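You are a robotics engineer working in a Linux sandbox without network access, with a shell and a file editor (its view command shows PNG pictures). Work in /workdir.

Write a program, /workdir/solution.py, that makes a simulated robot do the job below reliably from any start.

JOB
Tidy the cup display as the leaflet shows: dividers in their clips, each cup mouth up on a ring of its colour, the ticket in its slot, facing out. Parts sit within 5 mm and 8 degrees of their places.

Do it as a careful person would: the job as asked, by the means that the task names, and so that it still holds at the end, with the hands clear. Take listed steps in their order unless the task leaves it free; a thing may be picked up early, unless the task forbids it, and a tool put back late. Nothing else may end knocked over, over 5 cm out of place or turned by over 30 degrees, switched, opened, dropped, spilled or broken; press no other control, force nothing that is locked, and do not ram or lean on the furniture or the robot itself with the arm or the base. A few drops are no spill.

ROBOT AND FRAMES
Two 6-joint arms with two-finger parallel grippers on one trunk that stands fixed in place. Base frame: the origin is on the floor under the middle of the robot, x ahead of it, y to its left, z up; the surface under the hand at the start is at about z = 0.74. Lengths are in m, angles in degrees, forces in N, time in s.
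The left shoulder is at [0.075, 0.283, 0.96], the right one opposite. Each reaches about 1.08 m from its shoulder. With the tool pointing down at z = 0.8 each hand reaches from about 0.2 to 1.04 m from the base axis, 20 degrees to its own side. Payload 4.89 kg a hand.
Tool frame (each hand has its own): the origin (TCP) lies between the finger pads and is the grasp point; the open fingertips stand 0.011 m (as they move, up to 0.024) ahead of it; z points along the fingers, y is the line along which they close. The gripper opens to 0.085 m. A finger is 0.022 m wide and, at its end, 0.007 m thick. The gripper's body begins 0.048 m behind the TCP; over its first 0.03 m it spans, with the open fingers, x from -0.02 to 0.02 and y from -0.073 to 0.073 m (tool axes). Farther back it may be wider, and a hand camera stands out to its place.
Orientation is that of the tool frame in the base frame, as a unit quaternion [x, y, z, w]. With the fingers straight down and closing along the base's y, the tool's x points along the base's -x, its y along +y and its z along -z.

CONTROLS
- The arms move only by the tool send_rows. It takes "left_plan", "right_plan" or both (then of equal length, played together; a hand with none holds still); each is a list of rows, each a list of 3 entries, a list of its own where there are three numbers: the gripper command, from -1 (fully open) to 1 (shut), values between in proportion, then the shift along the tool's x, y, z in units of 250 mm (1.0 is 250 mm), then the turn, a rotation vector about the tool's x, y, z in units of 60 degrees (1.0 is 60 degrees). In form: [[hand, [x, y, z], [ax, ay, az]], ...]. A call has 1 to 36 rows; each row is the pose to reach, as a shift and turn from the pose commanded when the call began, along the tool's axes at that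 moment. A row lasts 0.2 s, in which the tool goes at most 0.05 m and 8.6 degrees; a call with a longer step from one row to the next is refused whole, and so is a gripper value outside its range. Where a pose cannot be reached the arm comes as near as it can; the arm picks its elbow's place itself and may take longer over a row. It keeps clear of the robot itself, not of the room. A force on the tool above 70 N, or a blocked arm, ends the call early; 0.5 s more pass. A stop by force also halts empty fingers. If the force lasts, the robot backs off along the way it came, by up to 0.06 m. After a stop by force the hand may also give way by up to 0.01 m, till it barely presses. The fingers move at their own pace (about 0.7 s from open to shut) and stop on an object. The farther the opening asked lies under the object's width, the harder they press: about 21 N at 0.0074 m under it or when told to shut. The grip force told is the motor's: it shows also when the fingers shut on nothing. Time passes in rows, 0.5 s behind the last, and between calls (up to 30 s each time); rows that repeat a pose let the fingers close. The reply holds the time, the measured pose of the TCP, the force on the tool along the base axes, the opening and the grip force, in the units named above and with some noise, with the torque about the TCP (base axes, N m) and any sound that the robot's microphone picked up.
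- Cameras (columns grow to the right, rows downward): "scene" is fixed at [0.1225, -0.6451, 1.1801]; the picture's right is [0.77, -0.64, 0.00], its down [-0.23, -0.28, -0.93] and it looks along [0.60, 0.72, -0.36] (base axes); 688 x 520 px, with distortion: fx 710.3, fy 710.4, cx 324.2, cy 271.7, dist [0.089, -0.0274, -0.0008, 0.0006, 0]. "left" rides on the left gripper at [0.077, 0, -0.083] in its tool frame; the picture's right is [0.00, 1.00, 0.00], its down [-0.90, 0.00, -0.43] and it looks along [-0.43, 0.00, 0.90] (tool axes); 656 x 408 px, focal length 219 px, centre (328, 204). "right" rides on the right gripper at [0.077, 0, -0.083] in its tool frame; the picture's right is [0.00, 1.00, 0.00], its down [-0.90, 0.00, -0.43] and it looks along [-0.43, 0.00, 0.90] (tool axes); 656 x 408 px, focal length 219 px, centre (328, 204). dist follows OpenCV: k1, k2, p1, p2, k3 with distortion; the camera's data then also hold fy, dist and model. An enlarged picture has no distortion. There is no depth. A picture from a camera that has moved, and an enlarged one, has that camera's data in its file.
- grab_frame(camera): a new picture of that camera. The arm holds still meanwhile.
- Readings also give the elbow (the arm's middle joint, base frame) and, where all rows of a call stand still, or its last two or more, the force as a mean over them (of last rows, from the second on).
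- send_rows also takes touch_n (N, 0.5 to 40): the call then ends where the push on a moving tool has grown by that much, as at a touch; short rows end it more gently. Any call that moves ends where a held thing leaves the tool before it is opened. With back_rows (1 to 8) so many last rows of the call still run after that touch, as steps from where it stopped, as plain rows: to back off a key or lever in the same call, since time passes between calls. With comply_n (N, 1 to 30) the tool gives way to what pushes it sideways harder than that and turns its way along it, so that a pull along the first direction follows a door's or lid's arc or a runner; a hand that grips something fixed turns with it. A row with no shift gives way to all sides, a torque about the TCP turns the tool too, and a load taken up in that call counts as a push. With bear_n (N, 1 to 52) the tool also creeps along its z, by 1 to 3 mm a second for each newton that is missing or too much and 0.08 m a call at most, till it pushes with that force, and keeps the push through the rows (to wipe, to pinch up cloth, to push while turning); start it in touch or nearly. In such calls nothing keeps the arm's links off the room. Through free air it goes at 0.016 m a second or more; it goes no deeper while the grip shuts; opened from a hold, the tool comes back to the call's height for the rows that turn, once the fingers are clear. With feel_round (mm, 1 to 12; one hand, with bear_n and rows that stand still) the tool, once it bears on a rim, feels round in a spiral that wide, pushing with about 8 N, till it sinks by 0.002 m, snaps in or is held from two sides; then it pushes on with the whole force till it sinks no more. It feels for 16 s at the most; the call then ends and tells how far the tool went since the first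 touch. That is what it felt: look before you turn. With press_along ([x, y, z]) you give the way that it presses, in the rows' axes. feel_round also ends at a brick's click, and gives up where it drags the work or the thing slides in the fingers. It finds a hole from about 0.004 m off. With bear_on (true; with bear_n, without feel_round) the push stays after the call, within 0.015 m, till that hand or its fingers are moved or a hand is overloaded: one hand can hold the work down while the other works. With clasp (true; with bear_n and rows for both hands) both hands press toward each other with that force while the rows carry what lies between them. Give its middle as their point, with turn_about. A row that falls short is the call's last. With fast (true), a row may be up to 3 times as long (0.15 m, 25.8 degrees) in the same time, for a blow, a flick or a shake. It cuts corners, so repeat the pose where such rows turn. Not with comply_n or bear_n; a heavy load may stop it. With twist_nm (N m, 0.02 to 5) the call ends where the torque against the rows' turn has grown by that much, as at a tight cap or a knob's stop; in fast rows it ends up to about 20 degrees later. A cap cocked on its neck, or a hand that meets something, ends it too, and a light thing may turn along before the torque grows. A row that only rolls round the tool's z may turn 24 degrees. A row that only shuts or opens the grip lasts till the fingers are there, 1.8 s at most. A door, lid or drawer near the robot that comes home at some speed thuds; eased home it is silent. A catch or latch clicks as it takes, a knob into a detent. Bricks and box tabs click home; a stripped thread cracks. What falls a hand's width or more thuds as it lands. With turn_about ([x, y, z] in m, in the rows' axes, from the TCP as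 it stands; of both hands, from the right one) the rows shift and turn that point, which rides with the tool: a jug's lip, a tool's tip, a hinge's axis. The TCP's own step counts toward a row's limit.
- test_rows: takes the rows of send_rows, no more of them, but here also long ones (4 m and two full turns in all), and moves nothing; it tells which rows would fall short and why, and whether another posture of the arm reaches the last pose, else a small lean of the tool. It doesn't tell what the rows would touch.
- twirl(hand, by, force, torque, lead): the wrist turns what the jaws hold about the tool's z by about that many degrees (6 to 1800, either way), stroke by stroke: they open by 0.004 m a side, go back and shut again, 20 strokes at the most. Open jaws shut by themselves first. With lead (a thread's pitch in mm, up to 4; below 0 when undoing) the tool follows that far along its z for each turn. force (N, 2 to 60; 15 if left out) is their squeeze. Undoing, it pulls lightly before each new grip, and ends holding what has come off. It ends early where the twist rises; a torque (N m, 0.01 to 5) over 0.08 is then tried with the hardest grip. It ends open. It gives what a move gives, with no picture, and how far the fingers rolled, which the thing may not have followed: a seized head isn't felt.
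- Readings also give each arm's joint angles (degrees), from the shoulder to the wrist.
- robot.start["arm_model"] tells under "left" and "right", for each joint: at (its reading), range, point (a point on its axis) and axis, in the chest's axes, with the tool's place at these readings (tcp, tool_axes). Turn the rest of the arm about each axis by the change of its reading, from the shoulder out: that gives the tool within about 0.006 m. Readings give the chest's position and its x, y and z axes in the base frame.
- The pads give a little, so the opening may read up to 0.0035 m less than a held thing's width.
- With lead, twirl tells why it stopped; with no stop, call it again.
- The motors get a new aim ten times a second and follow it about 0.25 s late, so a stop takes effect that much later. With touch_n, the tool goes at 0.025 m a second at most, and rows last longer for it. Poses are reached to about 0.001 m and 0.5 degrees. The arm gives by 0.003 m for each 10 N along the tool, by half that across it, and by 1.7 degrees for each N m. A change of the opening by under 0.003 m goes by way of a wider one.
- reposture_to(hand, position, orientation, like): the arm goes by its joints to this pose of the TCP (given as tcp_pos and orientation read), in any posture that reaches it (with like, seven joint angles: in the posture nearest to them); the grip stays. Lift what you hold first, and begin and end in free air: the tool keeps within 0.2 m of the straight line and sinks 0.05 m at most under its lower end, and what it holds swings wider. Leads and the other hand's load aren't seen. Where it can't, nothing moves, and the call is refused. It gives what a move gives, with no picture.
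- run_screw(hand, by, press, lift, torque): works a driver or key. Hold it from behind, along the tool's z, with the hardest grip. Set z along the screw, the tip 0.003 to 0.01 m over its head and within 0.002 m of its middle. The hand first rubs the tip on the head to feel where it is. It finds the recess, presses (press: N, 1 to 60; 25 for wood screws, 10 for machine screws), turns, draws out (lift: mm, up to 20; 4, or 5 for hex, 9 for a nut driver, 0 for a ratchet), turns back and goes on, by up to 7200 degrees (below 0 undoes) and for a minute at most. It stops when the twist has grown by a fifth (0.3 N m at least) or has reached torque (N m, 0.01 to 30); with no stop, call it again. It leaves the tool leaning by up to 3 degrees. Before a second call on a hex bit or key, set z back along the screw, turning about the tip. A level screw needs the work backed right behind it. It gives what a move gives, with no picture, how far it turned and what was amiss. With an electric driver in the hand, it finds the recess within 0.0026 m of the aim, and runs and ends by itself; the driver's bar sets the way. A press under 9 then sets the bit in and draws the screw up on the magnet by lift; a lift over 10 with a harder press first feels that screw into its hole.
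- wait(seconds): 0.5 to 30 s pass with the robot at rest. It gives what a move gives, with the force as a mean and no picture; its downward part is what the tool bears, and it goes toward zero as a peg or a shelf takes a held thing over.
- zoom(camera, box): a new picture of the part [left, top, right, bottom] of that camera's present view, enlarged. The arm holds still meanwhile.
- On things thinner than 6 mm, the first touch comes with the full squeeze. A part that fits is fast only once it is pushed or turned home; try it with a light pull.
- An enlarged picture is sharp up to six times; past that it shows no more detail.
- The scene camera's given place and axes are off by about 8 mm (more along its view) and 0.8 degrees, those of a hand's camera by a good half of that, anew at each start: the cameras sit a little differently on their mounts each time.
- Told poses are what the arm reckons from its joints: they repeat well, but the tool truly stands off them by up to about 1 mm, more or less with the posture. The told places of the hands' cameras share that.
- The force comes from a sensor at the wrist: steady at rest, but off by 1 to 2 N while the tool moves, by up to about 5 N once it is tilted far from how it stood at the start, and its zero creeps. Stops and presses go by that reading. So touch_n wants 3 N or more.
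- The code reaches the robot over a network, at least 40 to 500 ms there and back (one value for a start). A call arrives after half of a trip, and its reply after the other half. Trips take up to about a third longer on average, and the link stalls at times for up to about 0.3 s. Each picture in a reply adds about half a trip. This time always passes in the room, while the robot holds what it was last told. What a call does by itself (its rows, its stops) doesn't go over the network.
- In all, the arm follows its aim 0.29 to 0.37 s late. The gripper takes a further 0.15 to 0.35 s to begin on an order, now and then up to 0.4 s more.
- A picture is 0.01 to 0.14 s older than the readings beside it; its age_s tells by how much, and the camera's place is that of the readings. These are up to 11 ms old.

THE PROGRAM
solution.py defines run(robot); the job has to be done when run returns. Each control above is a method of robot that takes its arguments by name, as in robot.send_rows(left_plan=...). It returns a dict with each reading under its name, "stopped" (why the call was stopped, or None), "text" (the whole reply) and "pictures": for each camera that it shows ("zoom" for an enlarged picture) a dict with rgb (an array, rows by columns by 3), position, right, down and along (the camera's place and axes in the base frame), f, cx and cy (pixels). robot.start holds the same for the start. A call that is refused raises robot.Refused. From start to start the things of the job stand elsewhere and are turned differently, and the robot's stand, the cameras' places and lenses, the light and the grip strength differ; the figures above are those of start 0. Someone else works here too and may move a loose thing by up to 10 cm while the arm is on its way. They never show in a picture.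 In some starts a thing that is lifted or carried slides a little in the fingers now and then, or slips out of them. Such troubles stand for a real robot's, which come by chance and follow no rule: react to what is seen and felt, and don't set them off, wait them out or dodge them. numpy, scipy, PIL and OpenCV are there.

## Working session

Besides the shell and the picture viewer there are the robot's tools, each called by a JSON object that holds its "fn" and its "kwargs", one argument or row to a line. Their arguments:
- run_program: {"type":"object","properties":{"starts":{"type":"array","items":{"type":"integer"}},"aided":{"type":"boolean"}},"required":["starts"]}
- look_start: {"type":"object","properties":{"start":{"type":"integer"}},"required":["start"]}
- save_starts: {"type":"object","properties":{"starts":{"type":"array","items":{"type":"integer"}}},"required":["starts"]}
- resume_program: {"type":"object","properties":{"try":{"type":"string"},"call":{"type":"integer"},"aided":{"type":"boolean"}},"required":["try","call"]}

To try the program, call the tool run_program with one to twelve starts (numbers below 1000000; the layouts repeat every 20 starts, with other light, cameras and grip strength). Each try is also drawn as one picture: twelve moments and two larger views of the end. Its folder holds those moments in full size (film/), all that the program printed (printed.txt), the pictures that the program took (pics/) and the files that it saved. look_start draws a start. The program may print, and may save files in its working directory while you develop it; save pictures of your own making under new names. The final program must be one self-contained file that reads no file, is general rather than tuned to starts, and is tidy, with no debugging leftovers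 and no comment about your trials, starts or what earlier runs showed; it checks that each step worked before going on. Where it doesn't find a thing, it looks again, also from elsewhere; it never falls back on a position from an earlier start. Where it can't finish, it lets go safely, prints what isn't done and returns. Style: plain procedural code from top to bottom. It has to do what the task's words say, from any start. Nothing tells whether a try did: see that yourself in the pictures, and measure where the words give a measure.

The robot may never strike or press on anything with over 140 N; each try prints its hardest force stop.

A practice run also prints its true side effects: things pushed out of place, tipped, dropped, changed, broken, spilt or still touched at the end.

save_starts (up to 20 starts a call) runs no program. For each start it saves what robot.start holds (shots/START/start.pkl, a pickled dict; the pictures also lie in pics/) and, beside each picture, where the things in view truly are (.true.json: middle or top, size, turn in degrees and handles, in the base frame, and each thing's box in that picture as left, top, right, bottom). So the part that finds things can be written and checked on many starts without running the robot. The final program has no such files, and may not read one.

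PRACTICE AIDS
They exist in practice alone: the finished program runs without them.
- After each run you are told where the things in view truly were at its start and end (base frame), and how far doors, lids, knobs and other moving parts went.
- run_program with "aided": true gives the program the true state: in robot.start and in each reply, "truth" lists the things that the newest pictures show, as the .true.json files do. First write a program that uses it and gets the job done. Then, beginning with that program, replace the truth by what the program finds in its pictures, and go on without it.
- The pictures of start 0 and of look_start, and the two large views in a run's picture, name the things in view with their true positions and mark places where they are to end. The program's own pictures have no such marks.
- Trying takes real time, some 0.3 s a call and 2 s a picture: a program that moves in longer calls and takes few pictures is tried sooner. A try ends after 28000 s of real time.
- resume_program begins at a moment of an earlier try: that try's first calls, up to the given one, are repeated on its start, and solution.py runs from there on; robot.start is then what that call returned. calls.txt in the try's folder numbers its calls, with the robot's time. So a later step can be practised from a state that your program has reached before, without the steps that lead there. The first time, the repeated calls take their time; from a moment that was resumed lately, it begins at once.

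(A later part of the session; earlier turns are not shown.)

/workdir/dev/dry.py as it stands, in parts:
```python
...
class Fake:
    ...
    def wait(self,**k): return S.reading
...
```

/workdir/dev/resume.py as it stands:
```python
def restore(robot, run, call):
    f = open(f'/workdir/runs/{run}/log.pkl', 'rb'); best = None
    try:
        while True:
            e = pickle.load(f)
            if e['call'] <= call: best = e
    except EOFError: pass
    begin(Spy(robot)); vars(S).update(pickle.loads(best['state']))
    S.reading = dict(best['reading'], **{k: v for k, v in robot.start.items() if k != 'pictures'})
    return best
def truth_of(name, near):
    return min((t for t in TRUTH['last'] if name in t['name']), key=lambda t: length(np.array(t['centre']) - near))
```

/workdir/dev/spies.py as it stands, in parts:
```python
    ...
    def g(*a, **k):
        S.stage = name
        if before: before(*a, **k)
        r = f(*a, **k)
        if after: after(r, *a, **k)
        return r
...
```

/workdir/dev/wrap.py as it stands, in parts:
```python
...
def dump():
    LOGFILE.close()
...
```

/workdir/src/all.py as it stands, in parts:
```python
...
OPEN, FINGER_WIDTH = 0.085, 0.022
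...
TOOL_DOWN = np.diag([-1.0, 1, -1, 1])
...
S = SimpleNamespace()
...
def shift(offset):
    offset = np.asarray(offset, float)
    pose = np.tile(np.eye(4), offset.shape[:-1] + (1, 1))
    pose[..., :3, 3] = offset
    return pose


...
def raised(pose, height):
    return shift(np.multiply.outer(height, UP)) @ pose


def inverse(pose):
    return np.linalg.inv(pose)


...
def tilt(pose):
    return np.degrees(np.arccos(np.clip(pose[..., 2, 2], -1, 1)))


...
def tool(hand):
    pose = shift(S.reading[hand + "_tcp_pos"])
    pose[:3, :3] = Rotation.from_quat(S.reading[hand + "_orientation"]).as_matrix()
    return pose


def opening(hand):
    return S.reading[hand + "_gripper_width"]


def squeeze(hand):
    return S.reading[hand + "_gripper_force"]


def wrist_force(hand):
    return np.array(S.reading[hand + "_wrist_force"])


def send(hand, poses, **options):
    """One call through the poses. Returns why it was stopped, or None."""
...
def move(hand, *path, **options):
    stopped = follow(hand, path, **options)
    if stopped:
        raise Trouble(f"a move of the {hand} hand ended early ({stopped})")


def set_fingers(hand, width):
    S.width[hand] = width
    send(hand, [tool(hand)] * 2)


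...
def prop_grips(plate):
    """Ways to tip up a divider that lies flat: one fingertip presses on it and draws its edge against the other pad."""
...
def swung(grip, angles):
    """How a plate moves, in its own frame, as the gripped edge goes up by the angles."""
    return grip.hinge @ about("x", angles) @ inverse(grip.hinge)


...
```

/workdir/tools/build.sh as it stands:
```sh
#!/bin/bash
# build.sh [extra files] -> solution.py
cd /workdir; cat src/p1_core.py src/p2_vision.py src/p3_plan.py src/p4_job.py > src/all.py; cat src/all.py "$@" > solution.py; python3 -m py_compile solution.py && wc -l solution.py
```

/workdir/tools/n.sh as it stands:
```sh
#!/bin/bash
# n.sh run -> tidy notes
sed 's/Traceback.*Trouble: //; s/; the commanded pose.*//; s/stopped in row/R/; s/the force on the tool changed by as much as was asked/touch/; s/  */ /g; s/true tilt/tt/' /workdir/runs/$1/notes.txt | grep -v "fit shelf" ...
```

{"fn": "run_program", "kwargs": {
  "starts": [121,123,130,133,135,138],
  "aided": true
}}

```text
start 121: the program ran to its end; ended at 633 s after 254 calls; force stops 0; side effects: none; picture: runs/034_start121/film.png
truly, at the start (base frame, m): cup display shelf middle [0.686, -0.078, 0.766], turned -96.0 degrees; shelf divider middle [0.665, -0.35, 0.791], turned 0.0 degrees; shelf divider middle [0.665, -0.395, 0.791], turned 0.0 degrees; cup price ticket middle [0.645, -0.44, 0.767], turned -180.0 degrees; blue paper cup middle [0.466, 0.107, 0.765], turned -59.0 degrees; orange paper cup middle [0.442, 0.201, 0.771], turned 103.0 degrees; green paper cup middle [0.661, 0.125, 0.771], turned 85.0 degrees; blue paper cup middle [0.567, 0.235, 0.765], turned -153.0 degrees; orange paper cup middle [0.746, 0.132, 0.765],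 turned 14.0 degrees; green paper cup middle [0.771, 0.265, 0.765], turned -136.0 degrees; green paper cup middle [0.504, -0.277, 0.765], turned -88.0 degrees; blue paper cup middle [0.456, -0.053, 0.771], turned -135.0 degrees; orange paper cup middle [0.749, -0.282, 0.765], turned 43.0 degrees; cup display leaflet middle [0.934, -0.08, 0.873], turned -90.0 degrees; figure cassette middle [0.74, -0.64, 0.796], turned -90.0 degrees; name plate middle [0.555, -0.61, 0.764], turned -90.0 degrees
truly, at the end (base frame, m): cup display shelf middle [0.686, -0.078, 0.766], turned -96.0 degrees; shelf divider middle [0.7, -0.039, 0.753], turned -6.0 degrees; shelf divider middle [0.665, -0.395, 0.791], turned 0.0 degrees; cup price ticket middle [0.645, -0.44, 0.767], turned -180.0 degrees; blue paper cup middle [0.466, 0.107, 0.765], turned -59.0 degrees; orange paper cup middle [0.442, 0.201, 0.771], turned 103.0 degrees; green paper cup middle [0.661, 0.125, 0.771], turned 85.0 degrees; blue paper cup middle [0.567, 0.235, 0.765], turned -153.0 degrees; orange paper cup middle [0.746, 0.132, 0.765], turned 14.0 degrees; green paper cup middle [0.771, 0.265, 0.765], turned -136.0 degrees; green paper cup middle [0.504, -0.277, 0.765], turned -88.0 degrees; blue paper cup middle [0.456, -0.053, 0.771], turned -135.0 degrees; orange paper cup middle [0.749, -0.282, 0.765], turned 43.0 degrees; name plate middle [0.555, -0.61, 0.764], turned -90.0 degrees; display hook middle [0.534, 0.661, 0.779], turned -90.0 degrees; display hook middle [0.534, 0.713, 0.779], turned -90.0 degrees
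Looking round again: the divider has left the fingers.
Looking round again: the divider does not tip up.
Looking round again: the divider does not tip up.
Looking round again: the fingers don't get at the divider.
Looking round again: the divider does not tip up.
Giving up: the divider does not tip up.
Not done: divider, divider, green cup, blue cup, orange cup, green cup, blue cup, orange cup, green cup, blue cup, orange cup, ticket
END 85.5/90 154.1/90 180.7 314.5 197.0/83 143.9 249.5 211.0/83 133.1 185.9 236.1/83 381.2y96
sim 632.8 real 911 calls 254 views 95 MB 323

start 123: the program ran to its end; ended at 1694 s after 793 calls; force stops 0; side effects: none; picture: runs/034_start123/film.png
truly, at the start (base frame, m): cup display shelf middle [0.609, -0.034, 0.766], turned -87.0 degrees; shelf divider middle [0.665, -0.3, 0.791], turned 0.0 degrees; shelf divider middle [0.665, -0.345, 0.791], turned 0.0 degrees; cup price ticket middle [0.645, -0.39, 0.767], turned -180.0 degrees; blue paper cup middle [0.512, 0.151, 0.765], turned -87.0 degrees; orange paper cup middle [0.496, 0.389, 0.771], turned 15.0 degrees; green paper cup middle [0.642, 0.16, 0.771], turned -52.0 degrees; blue paper cup middle [0.614, 0.297, 0.765], turned -129.0 degrees; orange paper cup middle [0.735, 0.16, 0.765], turned 2.0 degrees; green paper cup middle [0.829, 0.275, 0.765], turned -100.0 degrees; green paper cup middle [0.552, -0.231, 0.765], turned -112.0 degrees; blue paper cup middle [0.657, -0.22, 0.771], turned -20.0 degrees; orange paper cup middle [0.753, -0.221, 0.765], turned 93.0 degrees; name plate middle [0.555, -0.56, 0.764], turned -90.0 degrees; top rail middle [0.645, -0.59, 0.758], turned -90.0 degrees; figure cassette middle [0.74, -0.59, 0.796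], turned -90.0 degrees
truly, at the end (base frame, m): cup display shelf middle [0.609, -0.034, 0.766], turned -87.0 degrees; shelf divider middle [0.613, 0.077, 0.797], turned 3.0 degrees; shelf divider middle [0.624, -0.144, 0.797], turned -177.0 degrees; cup price ticket middle [0.645, -0.39, 0.767], turned -180.0 degrees; blue paper cup middle [0.621, -0.099, 0.783], turned -117.0 degrees; orange paper cup middle [0.685, -0.031, 0.783], turned -20.0 degrees; green paper cup middle [0.682, 0.037, 0.783], turned -60.0 degrees; blue paper cup middle [0.425, 0.068, 0.765], turned -105.0 degrees; orange paper cup middle [0.614, 0.043, 0.832], turned -43.0 degrees; green paper cup middle [0.622, 0.038, 0.783], turned 139.0 degrees; green paper cup middle [0.547, 0.03, 0.783], turned 32.0 degrees; blue paper cup middle [0.687, -0.097, 0.783], turned -19.0 degrees; orange paper cup middle [0.617, -0.034, 0.783], turned -119.0 degrees; name plate middle [0.555, -0.56, 0.764], turned -90.0 degrees; square pole middle [0.555, -0.68, 0.788], turned -90.0 degrees; display hook middle [0.534, 0.711, 0.779], turned -90.0 degrees
Looking round again: the divider has left the fingers.
Looking round again: the blue cup is not where it was.
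Looking round again: the orange cup has left the fingers.
Looking round again: the blue cup has left the fingers.
Looking round again: a green cup is nowhere to be seen.
Looking round again: a green cup is nowhere to be seen.
Looking round again: a green cup is nowhere to be seen.
Looking round again: a green cup is nowhere to be seen.
Giving up: a green cup is nowhere to be seen.
Not done: green cup, blue cup, orange cup, ticket
END 0.6/1 1.0 0.9 1.0 0.9 8.8 1.6 0.9 0.8 67.2 66.3 381.1y87
sim 1694.0 real 2370 calls 793 views 244 MB 323

start 130: the program ran to its end; ended at 1022 s after 600 calls; force stops 0; side effects: none; picture: runs/034_start130/film.png
truly, at the start (base frame, m): cup display shelf middle [0.614, 0.015, 0.766], turned -88.0 degrees; shelf divider middle [0.665, -0.25, 0.791], turned 0.0 degrees; shelf divider middle [0.665, -0.295, 0.791], turned 0.0 degrees; cup price ticket middle [0.645, -0.34, 0.767], turned -180.0 degrees; blue paper cup middle [0.521, 0.219, 0.765], turned -41.0 degrees; orange paper cup middle [0.528, 0.327, 0.771], turned 118.0 degrees; green paper cup middle [0.663, 0.21, 0.771], turned -50.0 degrees; blue paper cup middle [0.642, 0.353, 0.765], turned -149.0 degrees; orange paper cup middle [0.767, 0.229, 0.765], turned -20.0 degrees; green paper cup middle [0.786, 0.356, 0.765], turned -137.0 degrees; green paper cup middle [0.428, -0.123, 0.765], turned -71.0 degrees; blue paper cup middle [0.648, -0.173, 0.771], turned -22.0 degrees; orange paper cup middle [0.743, -0.198, 0.765], turned 78.0 degrees; name plate middle [0.555, -0.51, 0.764], turned -90.0 degrees
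truly, at the end (base frame, m): cup display shelf middle [0.614, 0.015, 0.766], turned -87.0 degrees; shelf divider middle [0.619, 0.124, 0.797], turned 3.0 degrees; shelf divider middle [0.629, -0.094, 0.797], turned 3.0 degrees; cup price ticket middle [0.501, 0.011, 0.773], turned -87.0 degrees; blue paper cup middle [0.626, -0.05, 0.783], turned -118.0 degrees; orange paper cup middle [0.69, 0.019, 0.783], turned 96.0 degrees; green paper cup middle [0.686, 0.085, 0.783], turned -16.0 degrees; blue paper cup middle [0.559, -0.054, 0.783], turned 145.0 degrees; orange paper cup middle [0.556, 0.012, 0.783], turned -89.0 degrees; green paper cup middle [0.554, 0.08, 0.783], turned -39.0 degrees; green paper cup middle [0.621, 0.081, 0.783], turned -56.0 degrees; blue paper cup middle [0.692, -0.049, 0.783], turned -14.0 degrees; orange paper cup middle [0.623, 0.016, 0.783], turned 54.0 degrees; name plate middle [0.555, -0.51, 0.764], turned -90.0 degrees; square pole middle [0.555, -0.63, 0.788], turned -90.0 degrees; top rail middle [0.645, -0.54, 0.758], turned -90.0 degrees
Looking round again: the orange cup has left the fingers.
Looking round again: the green cup has left the fingers.
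The display is tidy.
END 2.1/2 1.8/1 0.9 0.8 0.9 1.9 1.7 0.9 1.4 0.8 0.7 0.9y-179
sim 1021.6 real 1568 calls 600 views 139 MB 327

start 133: the program ran to its end; ended at 1489 s after 679 calls; force stops 0; side effects: none; picture: runs/034_start133/film.png
truly, at the start (base frame, m): cup display shelf middle [0.671, 0.072, 0.766], turned 176.0 degrees; shelf divider middle [0.665, -0.2, 0.791], turned 0.0 degrees; shelf divider middle [0.665, -0.245, 0.791], turned 0.0 degrees; cup price ticket middle [0.645, -0.29, 0.767], turned -180.0 degrees; blue paper cup middle [0.457, 0.146, 0.765], turned -101.0 degrees; orange paper cup middle [0.529, 0.386, 0.771], turned 119.0 degrees; green paper cup middle [0.663, 0.263, 0.771], turned -43.0 degrees; blue paper cup middle [0.662, 0.402, 0.765], turned -161.0 degrees; orange paper cup middle [0.788, 0.286, 0.765], turned -1.0 degrees; green paper cup middle [0.834, 0.396, 0.765], turned -89.0 degrees; green paper cup middle [0.541, -0.111, 0.765], turned -71.0 degrees; blue paper cup middle [0.645, -0.122, 0.771], turned -17.0 degrees; orange paper cup middle [0.742, -0.131, 0.765], turned 94.0 degrees; name plate middle [0.555, -0.46, 0.764], turned -90.0 degrees; top rail middle [0.645, -0.49, 0.758], turned -90.0 degrees
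truly, at the end (base frame, m): cup display shelf middle [0.671, 0.072, 0.766], turned 176.0 degrees; shelf divider middle [0.78, 0.054, 0.797], turned 86.0 degrees; shelf divider middle [0.559, 0.07, 0.797], turned 86.0 degrees; cup price ticket middle [0.645, -0.29, 0.767], turned -180.0 degrees; blue paper cup middle [0.599, 0.001, 0.783], turned -46.0 degrees; orange paper cup middle [0.665, -0.003, 0.783], turned 57.0 degrees; green paper cup middle [0.732, -0.008, 0.783], turned -66.0 degrees; blue paper cup middle [0.662, 0.402, 0.765], turned -161.0 degrees; orange paper cup middle [0.788, 0.286, 0.765], turned -1.0 degrees; green paper cup middle [0.738, 0.058, 0.783], turned -114.0 degrees; green paper cup middle [0.463, -0.03, 0.771], turned -105.0 degrees; blue paper cup middle [0.433, 0.017, 0.765], turned 23.0 degrees; orange paper cup middle [0.742, -0.131, 0.765], turned 94.0 degrees; square pole middle [0.555, -0.58, 0.788], turned -90.0 degrees; name plate middle [0.555, -0.46, 0.764], turned -90.0 degrees; top rail middle [0.645, -0.49, 0.758], turned -90.0 degrees
Looking round again: the green cup has left the fingers.
Looking round again: the blue cup is not where it was.
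Looking round again: a move of the left hand ended early (stopped in row 2 (left hand): the force on the tool changed by as much as was asked; the commanded pose now lies on the row's line, as far along as the tool got).
Looking round again: the blue cup is not where it was.
Looking round again: a move of the left hand ended early (stopped in row 2 (left hand): the force on the tool changed by as much as was asked; the commanded pose now lies on the row's line, as far along as the tool got).
Looking round again: the blue cup is not where it was.
Looking round again: the blue cup is not where it was.
Looking round again: the blue cup is not where it was.
Giving up: a move of the left hand ended early (stopped in row 2 (left hand): the force on the tool changed by as much as was asked; the commanded pose now lies on the row's line, as far along as the tool got).
Not done: blue cup, orange cup, green cup, blue cup, orange cup, ticket
END 1.2 1.9/2 0.7 0.8 0.8 1.0 67.5 66.5 67.3 134.5 133.5 476.3y-176
sim 1488.8 real 2025 calls 679 views 239 MB 323

start 135: the program ran to its end; ended at 1444 s after 694 calls; force stops 0; side effects: none; picture: runs/034_start135/film.png
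truly, at the start (base frame, m): cup display shelf middle [0.606, 0.071, 0.766], turned 180.0 degrees; shelf divider middle [0.715, -0.2, 0.791], turned 0.0 degrees; shelf divider middle [0.715, -0.245, 0.791], turned 0.0 degrees; cup price ticket middle [0.695, -0.29, 0.767], turned -180.0 degrees; blue paper cup middle [0.585, 0.25, 0.765], turned -66.0 degrees; orange paper cup middle [0.641, 0.493, 0.771], turned 71.0 degrees; green paper cup middle [0.701, 0.263, 0.771], turned 49.0 degrees; blue paper cup middle [0.654, 0.364, 0.765], turned -137.0 degrees; orange paper cup middle [0.789, 0.245, 0.765], turned -4.0 degrees; green paper cup middle [0.804, 0.38, 0.765], turned -146.0 degrees; green paper cup middle [0.609, -0.118, 0.765], turned -93.0 degrees; blue paper cup middle [0.717, -0.108, 0.771], turned -22.0 degrees; orange paper cup middle [0.808, -0.12, 0.765], turned 80.0 degrees; cup display leaflet middle [0.964, 0.101, 0.873], turned -89.0 degrees
truly, at the end (base frame, m): cup display shelf middle [0.606, 0.071, 0.766], turned 180.0 degrees; shelf divider middle [0.716, 0.061, 0.797], turned 90.0 degrees; shelf divider middle [0.497, 0.061, 0.797], turned 90.0 degrees; cup price ticket middle [0.606, 0.184, 0.773], turned 180.0 degrees; blue paper cup middle [0.539, 0.063, 0.783], turned -110.0 degrees; orange paper cup middle [0.605, -0.004, 0.783], turned 10.0 degrees; green paper cup middle [0.672, -0.005, 0.783], turned 26.0 degrees; blue paper cup middle [0.539, 0.129, 0.783], turned -153.0 degrees; orange paper cup middle [0.606, 0.062, 0.783], turned -52.0 degrees; green paper cup middle [0.672, 0.063, 0.783], turned 176.0 degrees; green paper cup middle [0.673, 0.128, 0.783], turned -60.0 degrees; blue paper cup middle [0.538, -0.006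, 0.783], turned -24.0 degrees; orange paper cup middle [0.607, 0.129, 0.783], turned -60.0 degrees; square pole middle [0.605, -0.58, 0.788], turned -90.0 degrees; name plate middle [0.605, -0.46, 0.764], turned -90.0 degrees; top rail middle [0.695, -0.49, 0.758], turned -90.0 degrees
Looking round again: the green cup is not where it was.
Looking round again: the orange cup has left the fingers.
Looking round again: the orange cup has left the fingers.
Looking round again: the blue cup has left the fingers.
Looking round again: the blue cup has left the fingers.
Looking round again: the ticket has left the fingers.
The display is tidy.
END 1.2 2.1/2 1.0 1.7 1.2 1.4 0.8 0.6 1.3 0.7 1.1 0.4y-180
sim 1443.5 real 2102 calls 694 views 185 MB 397

start 138: the program ran to its end; ended at 1166 s after 618 calls; force stops 0; side effects: none; picture: runs/034_start138/film.png
truly, at the start (base frame, m): cup display shelf middle [0.758, 0.066, 0.766], turned -89.0 degrees; shelf divider middle [0.765, -0.2, 0.791], turned 0.0 degrees; shelf divider middle [0.765, -0.245, 0.791], turned 0.0 degrees; cup price ticket middle [0.745, -0.29, 0.767], turned -180.0 degrees; blue paper cup middle [0.563, 0.166, 0.765], turned -55.0 degrees; orange paper cup middle [0.889, 0.482, 0.771], turned -143.0 degrees; green paper cup middle [0.722, 0.265, 0.771], turned -54.0 degrees; blue paper cup middle [0.74, 0.374, 0.765], turned -156.0 degrees; orange paper cup middle [0.865, 0.272, 0.765], turned -2.0 degrees; green paper cup middle [0.865, 0.363, 0.765], turned -111.0 degrees; green paper cup middle [0.539, -0.071, 0.765], turned -97.0 degrees; blue paper cup middle [0.684, -0.114, 0.771], turned -109.0 degrees; orange paper cup middle [0.835, -0.119, 0.765], turned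 90.0 degrees; name plate middle [0.655, -0.46, 0.764], turned -90.0 degrees
truly, at the end (base frame, m): cup display shelf middle [0.758, 0.066, 0.766], turned -89.0 degrees; shelf divider middle [0.765, 0.177, 0.797], turned 1.0 degrees; shelf divider middle [0.77, -0.044, 0.797], turned 1.0 degrees; cup price ticket middle [0.644, 0.064, 0.773], turned -89.0 degrees; blue paper cup middle [0.768, -0.002, 0.783], turned -52.0 degrees; orange paper cup middle [0.834, 0.067, 0.783], turned -170.0 degrees; green paper cup middle [0.831, 0.136, 0.783], turned -65.0 degrees; blue paper cup middle [0.701, -0.001, 0.783], turned 145.0 degrees; orange paper cup middle [0.768, 0.067, 0.783], turned 102.0 degrees; green paper cup middle [0.696, 0.131, 0.783], turned 163.0 degrees; green paper cup middle [0.765, 0.133, 0.783], turned -108.0 degrees; blue paper cup middle [0.834, 0.0, 0.783], turned -106.0 degrees; orange paper cup middle [0.699, 0.065, 0.783], turned 89.0 degrees; name plate middle [0.655, -0.46, 0.764], turned -90.0 degrees; top rail middle [0.745, -0.49, 0.758], turned -90.0 degrees
Looking round again: the divider has left the fingers.
Looking round again: the blue cup has left the fingers.
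Looking round again: the orange cup has left the fingers.
The display is tidy.
END 0.7 1.0 2.0 1.4 0.8 0.6 1.3 1.6 2.5 1.3 0.9 0.8y180
sim 1165.7 real 1691 calls 618 views 147 MB 324
```

```bash
cd /workdir; tools/n.sh 034_start121 250 | grep -v "fit " | cut -c1-250 | head -50; grep -n "!!" runs/034_start121/notes.txt | cut -c1-330 | head
```

```text
[c42 v21 t82] calib 0.3908308140135779 [ 0.6952 -0.0791 0.7519] -6.24751163152009
[c42 v21 t82] STOCK True 12 [('divider', [0.666, -0.395, 0.791], 1), ('divider', [0.666, -0.35, 0.791], 0), ('ticket', [0.645, -0.44, 0.767], 1), ('green cup', [0.504, -0.276, 0.765], 83), ('green cup', [0.771, 0.265, 0.765], 83), ('green cup', [0.66
[c42 v21 t82] == TAKE divider right lean 0 final 1 goal [0.707 0.031 0.797] tilt 0 score -0.4 at [ 665.5 -349.8 790.9] tilt 0.1 | err [ 0.5 0.2 -0.1] tt 0 yaw 0.0
[c48 v22 t108] gripped 0.0028 36.6 under 0
[c50 v22 t113] ## INJECT divider 10/17 [ 0.694 -0.088 0.86 ]
[c53 v22 t116] TROUBLE the divider has left the fingers | 
[c77 v32 t165] STOCK True 12 [('divider', [0.666, -0.395, 0.79], 1), ('ticket', [0.646, -0.44, 0.767], 2), ('green cup', [0.504, -0.276, 0.765], 83), ('green cup', [0.772, 0.265, 0.765], 83), ('green cup', [0.661, 0.126, 0.771], 0), ('orange cup', [0
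[c83 v35 t179] read True
[c83 v35 t179] == PICKUP divider right slant 0 open 0.0105 shut 0 [ 92. 0. -51.] toollean 90 score -16.1 prop [ 0. 14. -8.] at [699.2 -37.5 753.4] tilt 90.0 | err [ 0.2 -0.5 0.4] tt 90 yaw -6.0
[c88 v36 t204] reached left [-0.2 -0.1 -0.3] [-0.1 0.1 0.9] at [699.2 -37.5 753.4] tilt 90.0 | err [ 0.2 -0.5 0.4] tt 90 yaw -6.0
[c91 v36 t207] !! R 4 (left hand): the held thing left the tool
[c91 v36 t208] TROUBLE the divider does not tip up | 
[c115 v46 t258] STOCK True 12 [('divider', [0.666, -0.395, 0.79], 1), ('ticket', [0.646, -0.44, 0.767], 2), ('green cup', [0.504, -0.277, 0.765], 83), ('green cup', [0.771, 0.265, 0.765], 83), ('green cup', [0.661, 0.126, 0.771], 0), ('orange cup', [
[c121 v49 t275] read True
[c121 v49 t275] == PICKUP divider right slant 0 open 0.0105 shut 0 [ 92. 0. -51.] toollean 90 score -16.4 prop [-28. 14. -8.] at [699.8 -36.5 753.4] tilt 90.0 | err [-0.2 -0.5 0.4] tt 90 yaw -6.0
[c126 v50 t302] reached left [ 0.2 -0. -0.3] [0.4 0. 0.5] at [699.8 -36.5 753.4] tilt 90.0 | err [-0.2 -0.5 0.4] tt 90 yaw -6.0
[c129 v50 t306] !! R 4 (left hand): the held thing left the tool
[c129 v50 t307] TROUBLE the divider does not tip up | 
[c153 v60 t357] STOCK True 12 [('divider', [0.666, -0.395, 0.79], 1), ('ticket', [0.645, -0.44, 0.767], 2), ('green cup', [0.504, -0.276, 0.765], 83), ('green cup', [0.771, 0.265, 0.765], 83), ('green cup', [0.661, 0.126, 0.771], 0), ('orange cup', [
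[c159 v63 t373] read True
[c159 v63 t373] == PICKUP divider left slant 20 open 0.0193 shut 0 [-49. 0. 51.] toollean 72 score -17.0 prop [28. 14. 8.] at [700.3 -33.3 753.4] tilt 90.0 | err [-0.7 -0.3 0.4] tt 90 yaw -6.0
[c164 v64 t397] reached right [ 0.1 -0.3 -0.5] [-0.3 -0.1 1.2] at [700.3 -33.3 753.4] tilt 90.0 | err [-0.7 -0.3 0.4] tt 90 yaw -6.0
[c167 v64 t404] propped 0.0712 16.8 [-0.1 1. 20.7]
[c172 v66 t412] !! R 1 (left hand): touch
[c172 v66 t413] TROUBLE the fingers don't get at the divider | 
[c199 v76 t473] STOCK True 12 [('divider', [0.666, -0.395, 0.79], 0), ('ticket', [0.645, -0.44, 0.766], 2), ('green cup', [0.504, -0.276, 0.765], 83), ('green cup', [0.771, 0.265, 0.765], 83), ('green cup', [0.661, 0.126, 0.771], 0), ('orange cup', [
[c205 v79 t490] read True
[c205 v79 t490] == PICKUP divider left slant 35 open 0.0281 shut 0 [94. 0. 50.] toollean 59 score -17.2 prop [-28. 14. 8.] at [698.8 -34.1 753.4] tilt 90.0 | err [-0.2 -0.1 0.4] tt 90 yaw -6.0
[c210 v80 t516] reached right [ 0.2 -0.2 0.5] [-0.1 1.5 1.6] at [698.8 -34.1 753.4] tilt 90.0 | err [-0.2 -0.1 0.4] tt 90 yaw -6.0
[c213 v80 t520] !! R 12 (right hand): the held thing left the tool
[c213 v80 t523] TROUBLE the divider does not tip up | 
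[c237 v90 t572] STOCK True 12 [('divider', [0.666, -0.395, 0.79], 0), ('ticket', [0.646, -0.44, 0.766], 2), ('green cup', [0.504, -0.277, 0.765], 83), ('green cup', [0.772, 0.265, 0.765], 83), ('green cup', [0.661, 0.126, 0.771], 0), ('orange cup', [
[c243 v93 t589] read True
[c243 v93 t589] == PICKUP divider right slant 0 open 0.0105 shut 0 [ 92. 0. -51.] toollean 90 score -16.7 prop [ 0. 14. -8.] at [698.7 -42. 753.4] tilt 90.0 | err [-0.3 -0. 0.4] tt 90 yaw -6.0
[c248 v94 t618] reached left [ 0.1 -0.2 0.3] [ 0. -0.1 1. ] at [698.7 -42. 753.4] tilt 90.0 | err [-0.3 -0. 0.4] tt 90 yaw -6.0
[c251 v94 t621] !! R 4 (left hand): the held thing left the tool
[c251 v94 t623] TROUBLE NoneType: None | 
17:[c91 v36 t207]    !! stopped in row 4 (left hand): the held thing left the tool; the commanded pose is now the measured one ['stopped in row 4 (left hand): the held thing left the tool; the commanded pose is now the measured one']
26:[c129 v50 t306]    !! stopped in row 4 (left hand): the held thing left the tool; the commanded pose is now the measured one ['stopped in row 4 (left hand): the held thing left the tool; the commanded pose is now the measured one']
37:[c172 v66 t412]    !! stopped in row 1 (left hand): the force on the tool changed by as much as was asked; the commanded pose now lies on the row's line, as far along as the tool got ["stopped in row 1 (left hand): the force on the tool changed by as much as was asked; the commanded pose now lies on the row's line, as far alo
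46:[c213 v80 t520]    !! stopped in row 12 (right hand): the held thing left the tool; the commanded pose is now the measured one ['stopped in row 12 (right hand): the held thing left the tool; the commanded pose is now the measured one']
55:[c251 v94 t621]    !! stopped in row 4 (left hand): the held thing left the tool; the commanded pose is now the measured one ['stopped in row 4 (left hand): the held thing left the tool; the commanded pose is now the measured one']
```

View /workdir/runs/034_start121/film.png

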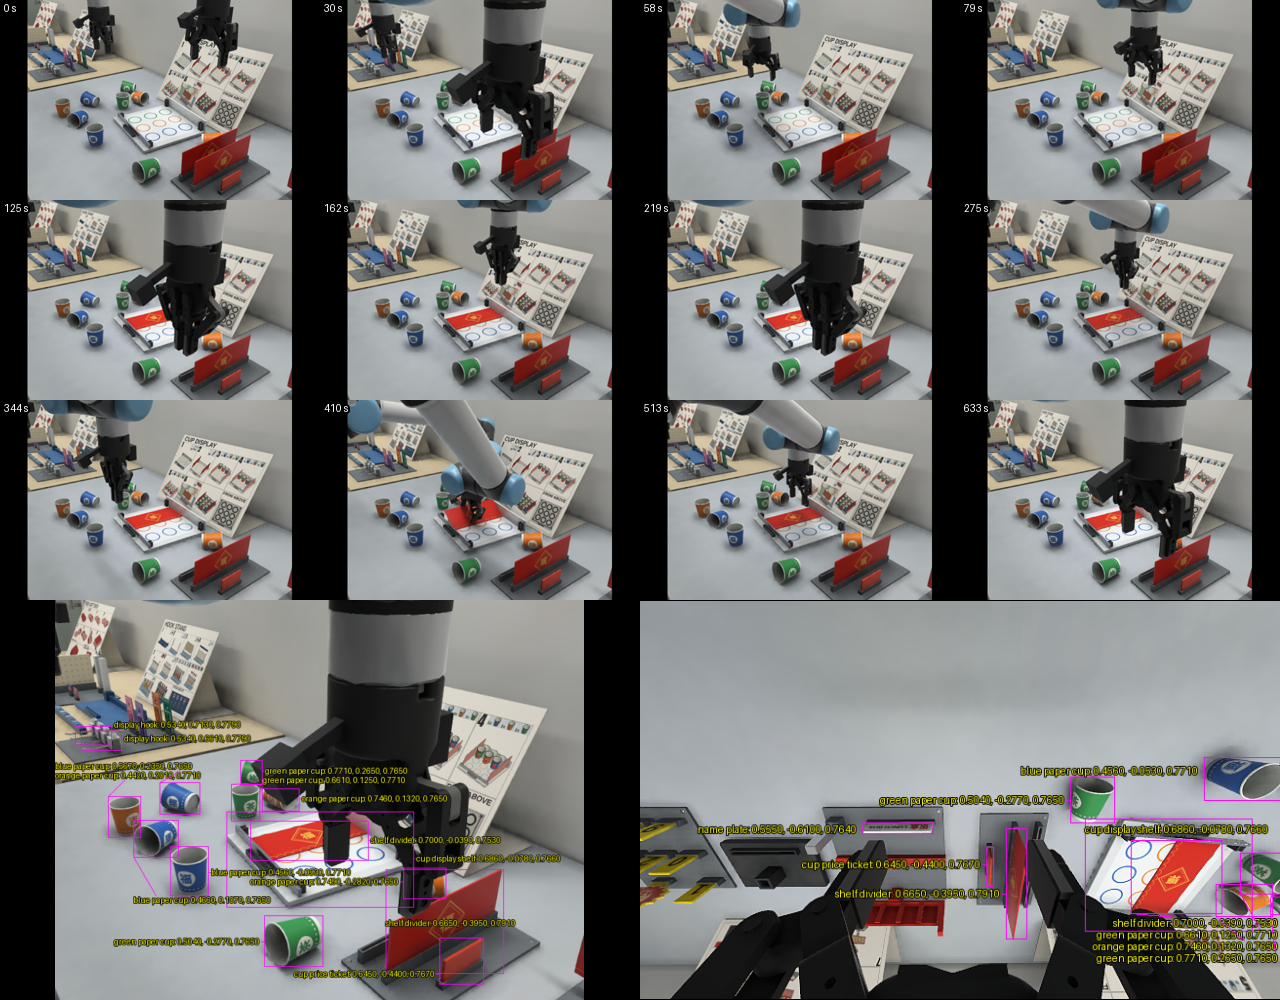

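```bash
cd /workdir; cat > dev/run_prop.py <<'EOF'
def run(robot):
    restore(robot, '034_start121', 88)
    S.holding = None
    hand = 'left'
    plate = min((t for t in S.things if t.kind == 'divider'), key=lambda t: t.pose[2, 3])
    grip = min(prop_grips(plate), key=lambda g: abs(plate.pose @ g.pose - tool(hand)).sum())
    print('grip', grip.open, np.round(grip.hold[:3, 3] * 1000), 'tool', tool(hand)[:3, 3], 'width', S.width)
    def show(label):
        r = S.robot.grab_frame(camera=hand)
        t = truth_of('divider', plate.pose[:3, 3])
        print(label, 'open', opening(hand), 'sq', squeeze(hand), 'F', wrist_force(hand), 'z', round(tool(hand)[2, 3], 4), 'tilt', round(tilt(tool(hand) @ TOOL_DOWN), 1), '|', t['centre'], t['tilt'], t['yaw'])
    S.width[hand] = grip.open
    show('start')
    send(hand, [tool(hand)] * 5, bear_n=10); show('bear')
    set_fingers(hand, grip.open - 0.012); show('shut')
    flat = plate.pose; T0 = tool(hand)
    last = 0
    for angle in (5, 10, 15, 22, 30):
        swings = flat @ swung(grip, np.linspace(last, angle, 3)[1:] - last) @ inverse(flat) @ tool(hand); last = angle
        print('   ', send(hand, swings, bear_n=10)); show(f'a{angle}')
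    dump()
EOF
tools/build.sh dev/wrap.py dev/resume.py dev/run_prop.py; sed -n 84,92p runs/034_start121/calls.txt
```

```text
2099 solution.py
84 194.9 s send_rows
85 201.0 s send_rows
86 201.1 s grab_frame
87 202.3 s send_rows
88 204.0 s send_rows
89 205.7 s send_rows
90 207.2 s send_rows
91 208.4 s send_rows
92 210.0 s send_rows
```

{"fn": "resume_program", "kwargs": {
  "try": "034_start121",
  "call": 88,
  "aided": true
}}

```text
start 121: the program ran to its end; ended at 214 s after 15 calls; force stops 0; side effects: rows divider is still touched; picture: runs/035_start121/film.png
truly, at the start (base frame, m): cup display shelf middle [0.686, -0.078, 0.766], turned -96.0 degrees; shelf divider middle [0.665, -0.35, 0.791], turned 0.0 degrees; shelf divider middle [0.665, -0.395, 0.791], turned 0.0 degrees; cup price ticket middle [0.645, -0.44, 0.767], turned -180.0 degrees; blue paper cup middle [0.466, 0.107, 0.765], turned -59.0 degrees; orange paper cup middle [0.442, 0.201, 0.771], turned 103.0 degrees; green paper cup middle [0.661, 0.125, 0.771], turned 85.0 degrees; blue paper cup middle [0.567, 0.235, 0.765], turned -153.0 degrees; orange paper cup middle [0.746, 0.132, 0.765], turned 14.0 degrees; green paper cup middle [0.771, 0.265, 0.765], turned -136.0 degrees; green paper cup middle [0.504, -0.277, 0.765], turned -88.0 degrees; blue paper cup middle [0.456, -0.053, 0.771], turned -135.0 degrees; orange paper cup middle [0.749, -0.282, 0.765], turned 43.0 degrees; cup display leaflet middle [0.934, -0.08, 0.873], turned -90.0 degrees; figure cassette middle [0.74, -0.64, 0.796], turned -90.0 degrees; name plate middle [0.555, -0.61, 0.764], turned -90.0 degrees
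truly, at the end (base frame, m): cup display shelf middle [0.686, -0.078, 0.766], turned -96.0 degrees; shelf divider middle [0.699, -0.049, 0.753], turned -6.0 degrees; shelf divider middle [0.665, -0.395, 0.791], turned 0.0 degrees; cup price ticket middle [0.645, -0.44, 0.767], turned -180.0 degrees; blue paper cup middle [0.466, 0.107, 0.765], turned -59.0 degrees; orange paper cup middle [0.442, 0.201, 0.771], turned 103.0 degrees; green paper cup middle [0.661, 0.125, 0.771], turned 85.0 degrees; blue paper cup middle [0.567, 0.235, 0.765], turned -153.0 degrees; orange paper cup middle [0.746, 0.132, 0.765], turned 14.0 degrees; green paper cup middle [0.771, 0.265, 0.765], turned -136.0 degrees; green paper cup middle [0.504, -0.277, 0.765], turned -88.0 degrees; blue paper cup middle [0.456, -0.053, 0.771], turned -135.0 degrees; orange paper cup middle [0.749, -0.282, 0.765], turned 43.0 degrees; cup display leaflet middle [0.934, -0.08, 0.873], turned -90.0 degrees; name plate middle [0.555, -0.61, 0.764], turned -90.0 degrees; square pole middle [0.555, -0.73, 0.788], turned -90.0 degrees
grip 0.08 [  0.   0. -59.] tool [ 0.6985 -0.0454  0.7674] width {'left': 0.08, 'right': 0.012}
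start open 0.0804 sq 0.1 F [-0.1  0.1  0.9] z 0.7674 tilt 1.7 | [0.699, -0.037, 0.753] 90 -6.0
bear open 0.0812 sq 3.4 F [-3.4  0.4  9.8] z 0.7659 tilt 1.7 | [0.7, -0.037, 0.753] 90 -6.0
shut open 0.0704 sq 11.7 F [-0.8 -2.2 17.1] z 0.7699 tilt 1.6 | [0.7, -0.038, 0.753] 90 -6.0
    stopped in row 2 (left hand): the held thing left the tool; the commanded pose is now the measured one
a5 open 0.0676 sq 0.3 F [ 0.1 -1.   2.8] z 0.773 tilt 2.2 | [0.7, -0.038, 0.753] 90 -6.0
    None
a10 open 0.0684 sq 2.8 F [0.2 1.4 7.6] z 0.7745 tilt 6.7 | [0.7, -0.038, 0.753] 90 -6.0
    None
a15 open 0.0688 sq 2.9 F [-1.8  2.9  7.5] z 0.7755 tilt 11.8 | [0.7, -0.041, 0.753] 90 -6.0
    None
a22 open 0.0688 sq 1.4 F [0.8 0.7 3. ] z 0.7756 tilt 19.0 | [0.699, -0.046, 0.753] 90 -7.0
    None
a30 open 0.0692 sq 1.1 F [-0.3  0.6  3.7] z 0.7764 tilt 26.9 | [0.699, -0.049, 0.753] 90 -6.0
```

```bash
cd /workdir; python3 - <<'EOF'
s=open('dev/run_prop.py').read()
i=s.index('    last = 0')
s=s[:i]+'''    swings = flat @ swung(grip, np.linspace(0, 30, 13)[1:]) @ inverse(flat) @ tool(hand)
    for part in (swings[:2], swings[2:4], swings[4:8], swings[8:]):
        print('   ', send(hand, part)); show('swing')
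    S.reading = S.robot.wait(seconds=10); show('wait')
    dump()
'''
open('dev/run_prop.py','w').write(s)
EOF
tools/build.sh dev/wrap.py dev/resume.py dev/run_prop.py
```

```text
2099 solution.py
```

{"fn": "resume_program", "kwargs": {
  "try": "034_start121",
  "call": 88,
  "aided": true
}}

```text
start 121: the program ran to its end; ended at 224 s after 15 calls; force stops 0; side effects: none; picture: runs/036_start121/film.png
truly, at the start (base frame, m): cup display shelf middle [0.686, -0.078, 0.766], turned -96.0 degrees; shelf divider middle [0.665, -0.35, 0.791], turned 0.0 degrees; shelf divider middle [0.665, -0.395, 0.791], turned 0.0 degrees; cup price ticket middle [0.645, -0.44, 0.767], turned -180.0 degrees; blue paper cup middle [0.466, 0.107, 0.765], turned -59.0 degrees; orange paper cup middle [0.442, 0.201, 0.771], turned 103.0 degrees; green paper cup middle [0.661, 0.125, 0.771], turned 85.0 degrees; blue paper cup middle [0.567, 0.235, 0.765], turned -153.0 degrees; orange paper cup middle [0.746, 0.132, 0.765], turned 14.0 degrees; green paper cup middle [0.771, 0.265, 0.765], turned -136.0 degrees; green paper cup middle [0.504, -0.277, 0.765], turned -88.0 degrees; blue paper cup middle [0.456, -0.053, 0.771], turned -135.0 degrees; orange paper cup middle [0.749, -0.282, 0.765], turned 43.0 degrees; cup display leaflet middle [0.934, -0.08, 0.873], turned -90.0 degrees; figure cassette middle [0.74, -0.64, 0.796], turned -90.0 degrees; name plate middle [0.555, -0.61, 0.764], turned -90.0 degrees
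truly, at the end (base frame, m): cup display shelf middle [0.686, -0.078, 0.766], turned -96.0 degrees; shelf divider middle [0.7, -0.038, 0.753], turned -6.0 degrees; shelf divider middle [0.665, -0.395, 0.791], turned 0.0 degrees; cup price ticket middle [0.645, -0.44, 0.767], turned -180.0 degrees; blue paper cup middle [0.466, 0.107, 0.765], turned -59.0 degrees; orange paper cup middle [0.442, 0.201, 0.771], turned 103.0 degrees; green paper cup middle [0.661, 0.125, 0.771], turned 85.0 degrees; blue paper cup middle [0.567, 0.235, 0.765], turned -153.0 degrees; orange paper cup middle [0.746, 0.132, 0.765], turned 14.0 degrees; green paper cup middle [0.771, 0.265, 0.765], turned -136.0 degrees; green paper cup middle [0.504, -0.277, 0.765], turned -88.0 degrees; blue paper cup middle [0.456, -0.053, 0.771], turned -135.0 degrees; orange paper cup middle [0.749, -0.282, 0.765], turned 43.0 degrees; cup display leaflet middle [0.934, -0.08, 0.873], turned -90.0 degrees; name plate middle [0.555, -0.61, 0.764], turned -90.0 degrees; square pole middle [0.555, -0.73, 0.788], turned -90.0 degrees
grip 0.08 [  0.   0. -59.] tool [ 0.6985 -0.0454  0.7674] width {'left': 0.08, 'right': 0.012}
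start open 0.0804 sq 0.1 F [-0.1  0.1  0.9] z 0.7674 tilt 1.7 | [0.699, -0.037, 0.753] 90 -6.0
bear open 0.0812 sq 3.4 F [-3.3  0.3  9.7] z 0.7659 tilt 1.7 | [0.7, -0.037, 0.753] 90 -6.0
shut open 0.0704 sq 8.6 F [-1.  -2.3 17. ] z 0.7699 tilt 1.4 | [0.7, -0.038, 0.753] 90 -6.0
    stopped in row 2 (left hand): the held thing left the tool; the commanded pose is now the measured one
swing open 0.0676 sq 0.3 F [ 0.  -0.6  2.9] z 0.7729 tilt 2.0 | [0.7, -0.038, 0.753] 90 -6.0
    None
swing open 0.0676 sq 0.1 F [0.3 0.  0. ] z 0.7781 tilt 8.8 | [0.7, -0.038, 0.753] 90 -6.0
    None
swing open 0.0676 sq 0.1 F [ 0.1 -0.4  0.2] z 0.7874 tilt 18.4 | [0.7, -0.038, 0.753] 90 -6.0
    None
swing open 0.0676 sq 0.1 F [ 0.2 -0.4 -0.6] z 0.7949 tilt 29.0 | [0.7, -0.038, 0.753] 90 -6.0
wait open 0.0676 sq 0.1 F [ 0.6 -0.2 -0.2] z 0.7948 tilt 29.0 | [0.7, -0.038, 0.753] 90 -6.0
```

```bash
cd /workdir; python3 - <<'EOF'
s=open('dev/run_prop.py').read()
i=s.index("    def show")
s=s[:i]+'''    flat = plate.pose
    axis = (flat @ grip.hinge)[:3, 0]
    def show(label, pic=False):
        if pic: S.robot.grab_frame(camera=hand)
        t = truth_of('divider', plate.pose[:3, 3])
        print(label, 'open', opening(hand), 'sq', squeeze(hand), 'F', wrist_force(hand), 'T', round(np.array(S.reading[hand + '_wrist_torque']) @ axis, 2), 'z', round(tool(hand)[2, 3], 4), 'tilt', round(tilt(tool(hand) @ TOOL_DOWN), 1), *(('|', t['centre'], t['tilt']) if pic else ()))
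    def swing(angles):
        st = send(hand, flat @ swung(grip, np.array(angles)) @ inverse(flat) @ tool(hand))
        if st: print('   ', st[:60])
    S.width[hand] = grip.open
    show('start')
    send(hand, [tool(hand)] * 5, bear_n=10); show('bear')
    set_fingers(hand, grip.open - 0.006); show('shut')
    for k in range(2):
        swing([0.6, 0.6]); show('turn')
        set_fingers(hand, S.width[hand] - 0.004); show('shut', True)
    swing([1, 2, 3, 4]); show('swing', True)
    swing(np.linspace(0, 25, 11)[1:]); show('swing', True)
    dump()
'''
open('dev/run_prop.py','w').write(s)
EOF
tools/build.sh dev/wrap.py dev/resume.py dev/run_prop.py
```

```text
2104 solution.py
```

{"fn": "resume_program", "kwargs": {
  "try": "034_start121",
  "call": 88,
  "aided": true
}}

```text
start 121: the program ran to its end; ended at 217 s after 12 calls; force stops 0; side effects: none; picture: runs/037_start121/film.png
truly, at the start (base frame, m): cup display shelf middle [0.686, -0.078, 0.766], turned -96.0 degrees; shelf divider middle [0.665, -0.35, 0.791], turned 0.0 degrees; shelf divider middle [0.665, -0.395, 0.791], turned 0.0 degrees; cup price ticket middle [0.645, -0.44, 0.767], turned -180.0 degrees; blue paper cup middle [0.466, 0.107, 0.765], turned -59.0 degrees; orange paper cup middle [0.442, 0.201, 0.771], turned 103.0 degrees; green paper cup middle [0.661, 0.125, 0.771], turned 85.0 degrees; blue paper cup middle [0.567, 0.235, 0.765], turned -153.0 degrees; orange paper cup middle [0.746, 0.132, 0.765], turned 14.0 degrees; green paper cup middle [0.771, 0.265, 0.765], turned -136.0 degrees; green paper cup middle [0.504, -0.277, 0.765], turned -88.0 degrees; blue paper cup middle [0.456, -0.053, 0.771], turned -135.0 degrees; orange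 paper cup middle [0.749, -0.282, 0.765], turned 43.0 degrees; cup display leaflet middle [0.934, -0.08, 0.873], turned -90.0 degrees; figure cassette middle [0.74, -0.64, 0.796], turned -90.0 degrees; name plate middle [0.555, -0.61, 0.764], turned -90.0 degrees
truly, at the end (base frame, m): cup display shelf middle [0.686, -0.078, 0.766], turned -96.0 degrees; shelf divider middle [0.7, -0.037, 0.753], turned -6.0 degrees; shelf divider middle [0.665, -0.395, 0.791], turned 0.0 degrees; cup price ticket middle [0.645, -0.44, 0.767], turned -180.0 degrees; blue paper cup middle [0.466, 0.107, 0.765], turned -59.0 degrees; orange paper cup middle [0.442, 0.201, 0.771], turned 103.0 degrees; green paper cup middle [0.661, 0.125, 0.771], turned 85.0 degrees; blue paper cup middle [0.567, 0.235, 0.765], turned -153.0 degrees; orange paper cup middle [0.746, 0.132, 0.765], turned 14.0 degrees; green paper cup middle [0.771, 0.265, 0.765], turned -136.0 degrees; green paper cup middle [0.504, -0.277, 0.765], turned -88.0 degrees; blue paper cup middle [0.456, -0.053, 0.771], turned -135.0 degrees; orange paper cup middle [0.749, -0.282, 0.765], turned 43.0 degrees; cup display leaflet middle [0.934, -0.08, 0.873], turned -90.0 degrees; name plate middle [0.555, -0.61, 0.764], turned -90.0 degrees; square pole middle [0.555, -0.73, 0.788], turned -90.0 degrees
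grip 0.08 [  0.   0. -59.] tool [ 0.6985 -0.0454  0.7674] width {'left': 0.08, 'right': 0.012}
start open 0.0804 sq 0.1 F [-0.1  0.1  0.9] T 0.0 z 0.7674 tilt 1.7
bear open 0.0812 sq 3.4 F [-1.8  0.9  8.6] T -0.15 z 0.7657 tilt 1.6
shut open 0.0756 sq 7.6 F [-0.7 -0.3 13.2] T -0.32 z 0.768 tilt 1.8
turn open 0.0752 sq 6.8 F [-0.5 -0.6 11.1] T -0.34 z 0.7684 tilt 1.2
shut open 0.0712 sq 7.7 F [-1.5 -1.4 14.9] T -0.17 z 0.7697 tilt 1.0 | [0.7, -0.038, 0.753] 90
turn open 0.0712 sq 7.3 F [-1.1 -0.9 13.4] T -0.41 z 0.7697 tilt 0.7
shut open 0.0672 sq 8.8 F [-0.8 -2.6 16. ] T -0.14 z 0.7711 tilt 0.5 | [0.7, -0.037, 0.753] 90
    stopped in row 4 (left hand): the held thing left the tool; 
swing open 0.0804 sq 0.6 F [ 0.3 -0.1  0.1] T -0.0 z 0.7709 tilt 1.0 | [0.7, -0.034, 0.753] 90
swing open 0.0656 sq 0.1 F [ 0.9 -0.7 -0.8] T -0.03 z 0.7919 tilt 26.2 | [0.7, -0.037, 0.753] 90
```

```bash
cd /workdir; python3 - <<'EOF'
s=open('dev/run_prop.py').read()
i=s.index("    def swing")
s=s[:i]+'''    inward = (flat @ grip.hinge)[:3, 2]
    def swing(angles, push):
        st = send(hand, shift(np.outer(push, inward)) @ flat @ swung(grip, np.array(angles)) @ inverse(flat) @ tool(hand))
        if st: print('   ', st[:60])
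    S.width[hand] = OPEN
    T = tool(hand)
    move(hand, raised(T, 0.005)); set_fingers(hand, OPEN); move(hand, shift(0.0025 * inward) @ raised(T, -0.0015))
    show('start')
    send(hand, [tool(hand)] * 5, bear_n=10); show('bear')
    set_fingers(hand, OPEN - 0.008); show('shut')
    swing([0, 0.5, 1.5, 3, 5], [0.0015, 0.003, 0.004, 0.005, 0.005]); show('swing', True)
    swing(np.linspace(0, 25, 11)[1:], np.zeros(10)); show('swing', True)
    S.reading = S.robot.wait(seconds=10); show('wait', True)
    dump()
'''
open('dev/run_prop.py','w').write(s)
EOF
tools/build.sh dev/wrap.py dev/resume.py dev/run_prop.py
```

```text
2105 solution.py
```

{"fn": "resume_program", "kwargs": {
  "try": "034_start121",
  "call": 88,
  "aided": true
}}

```text
start 121: the program ran to its end; ended at 226 s after 11 calls; force stops 0; side effects: rows divider is still touched; picture: runs/038_start121/film.png
truly, at the start (base frame, m): cup display shelf middle [0.686, -0.078, 0.766], turned -96.0 degrees; shelf divider middle [0.665, -0.35, 0.791], turned 0.0 degrees; shelf divider middle [0.665, -0.395, 0.791], turned 0.0 degrees; cup price ticket middle [0.645, -0.44, 0.767], turned -180.0 degrees; blue paper cup middle [0.466, 0.107, 0.765], turned -59.0 degrees; orange paper cup middle [0.442, 0.201, 0.771], turned 103.0 degrees; green paper cup middle [0.661, 0.125, 0.771], turned 85.0 degrees; blue paper cup middle [0.567, 0.235, 0.765], turned -153.0 degrees; orange paper cup middle [0.746, 0.132, 0.765], turned 14.0 degrees; green paper cup middle [0.771, 0.265, 0.765], turned -136.0 degrees; green paper cup middle [0.504, -0.277, 0.765], turned -88.0 degrees; blue paper cup middle [0.456, -0.053, 0.771], turned -135.0 degrees; orange paper cup middle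 [0.749, -0.282, 0.765], turned 43.0 degrees; cup display leaflet middle [0.934, -0.08, 0.873], turned -90.0 degrees; figure cassette middle [0.74, -0.64, 0.796], turned -90.0 degrees; name plate middle [0.555, -0.61, 0.764], turned -90.0 degrees
truly, at the end (base frame, m): cup display shelf middle [0.686, -0.078, 0.766], turned -96.0 degrees; shelf divider middle [0.701, -0.033, 0.753], turned -6.0 degrees; shelf divider middle [0.665, -0.395, 0.791], turned 0.0 degrees; cup price ticket middle [0.645, -0.44, 0.767], turned -180.0 degrees; blue paper cup middle [0.466, 0.107, 0.765], turned -59.0 degrees; orange paper cup middle [0.442, 0.201, 0.771], turned 103.0 degrees; green paper cup middle [0.661, 0.125, 0.771], turned 85.0 degrees; blue paper cup middle [0.567, 0.235, 0.765], turned -153.0 degrees; orange paper cup middle [0.746, 0.132, 0.765], turned 14.0 degrees; green paper cup middle [0.771, 0.265, 0.765], turned -136.0 degrees; green paper cup middle [0.504, -0.277, 0.765], turned -88.0 degrees; blue paper cup middle [0.456, -0.053, 0.771], turned -135.0 degrees; orange paper cup middle [0.749, -0.282, 0.765], turned 43.0 degrees; cup display leaflet middle [0.934, -0.08, 0.873], turned -90.0 degrees; name plate middle [0.555, -0.61, 0.764], turned -90.0 degrees; square pole middle [0.555, -0.73, 0.788], turned -90.0 degrees
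grip 0.08 [  0.   0. -59.] tool [ 0.6985 -0.0454  0.7674] width {'left': 0.08, 'right': 0.012}
start open 0.0852 sq 0.0 F [ 0.3 -0.1  0.6] T -0.01 z 0.766 tilt 1.6
bear open 0.0856 sq 0.7 F [0.3 0.  9.9] T -0.11 z 0.764 tilt 1.6
shut open 0.0792 sq 7.3 F [ 1.  -2.9 13.2] T -0.12 z 0.7668 tilt 1.7
    stopped in row 5 (left hand): the held thing left the tool; 
swing open 0.0776 sq 0.2 F [ 0.3 -0.8  2.8] T -0.1 z 0.7694 tilt 2.1 | [0.7, -0.036, 0.753] 90
swing open 0.0776 sq 0.1 F [ 0.4 -0.7  1.6] T -0.05 z 0.7855 tilt 26.9 | [0.701, -0.034, 0.753] 90
wait open 0.0776 sq 0.1 F [ 0.6 -0.3  1.6] T -0.03 z 0.7858 tilt 27.0 | [0.701, -0.033, 0.753] 90
```

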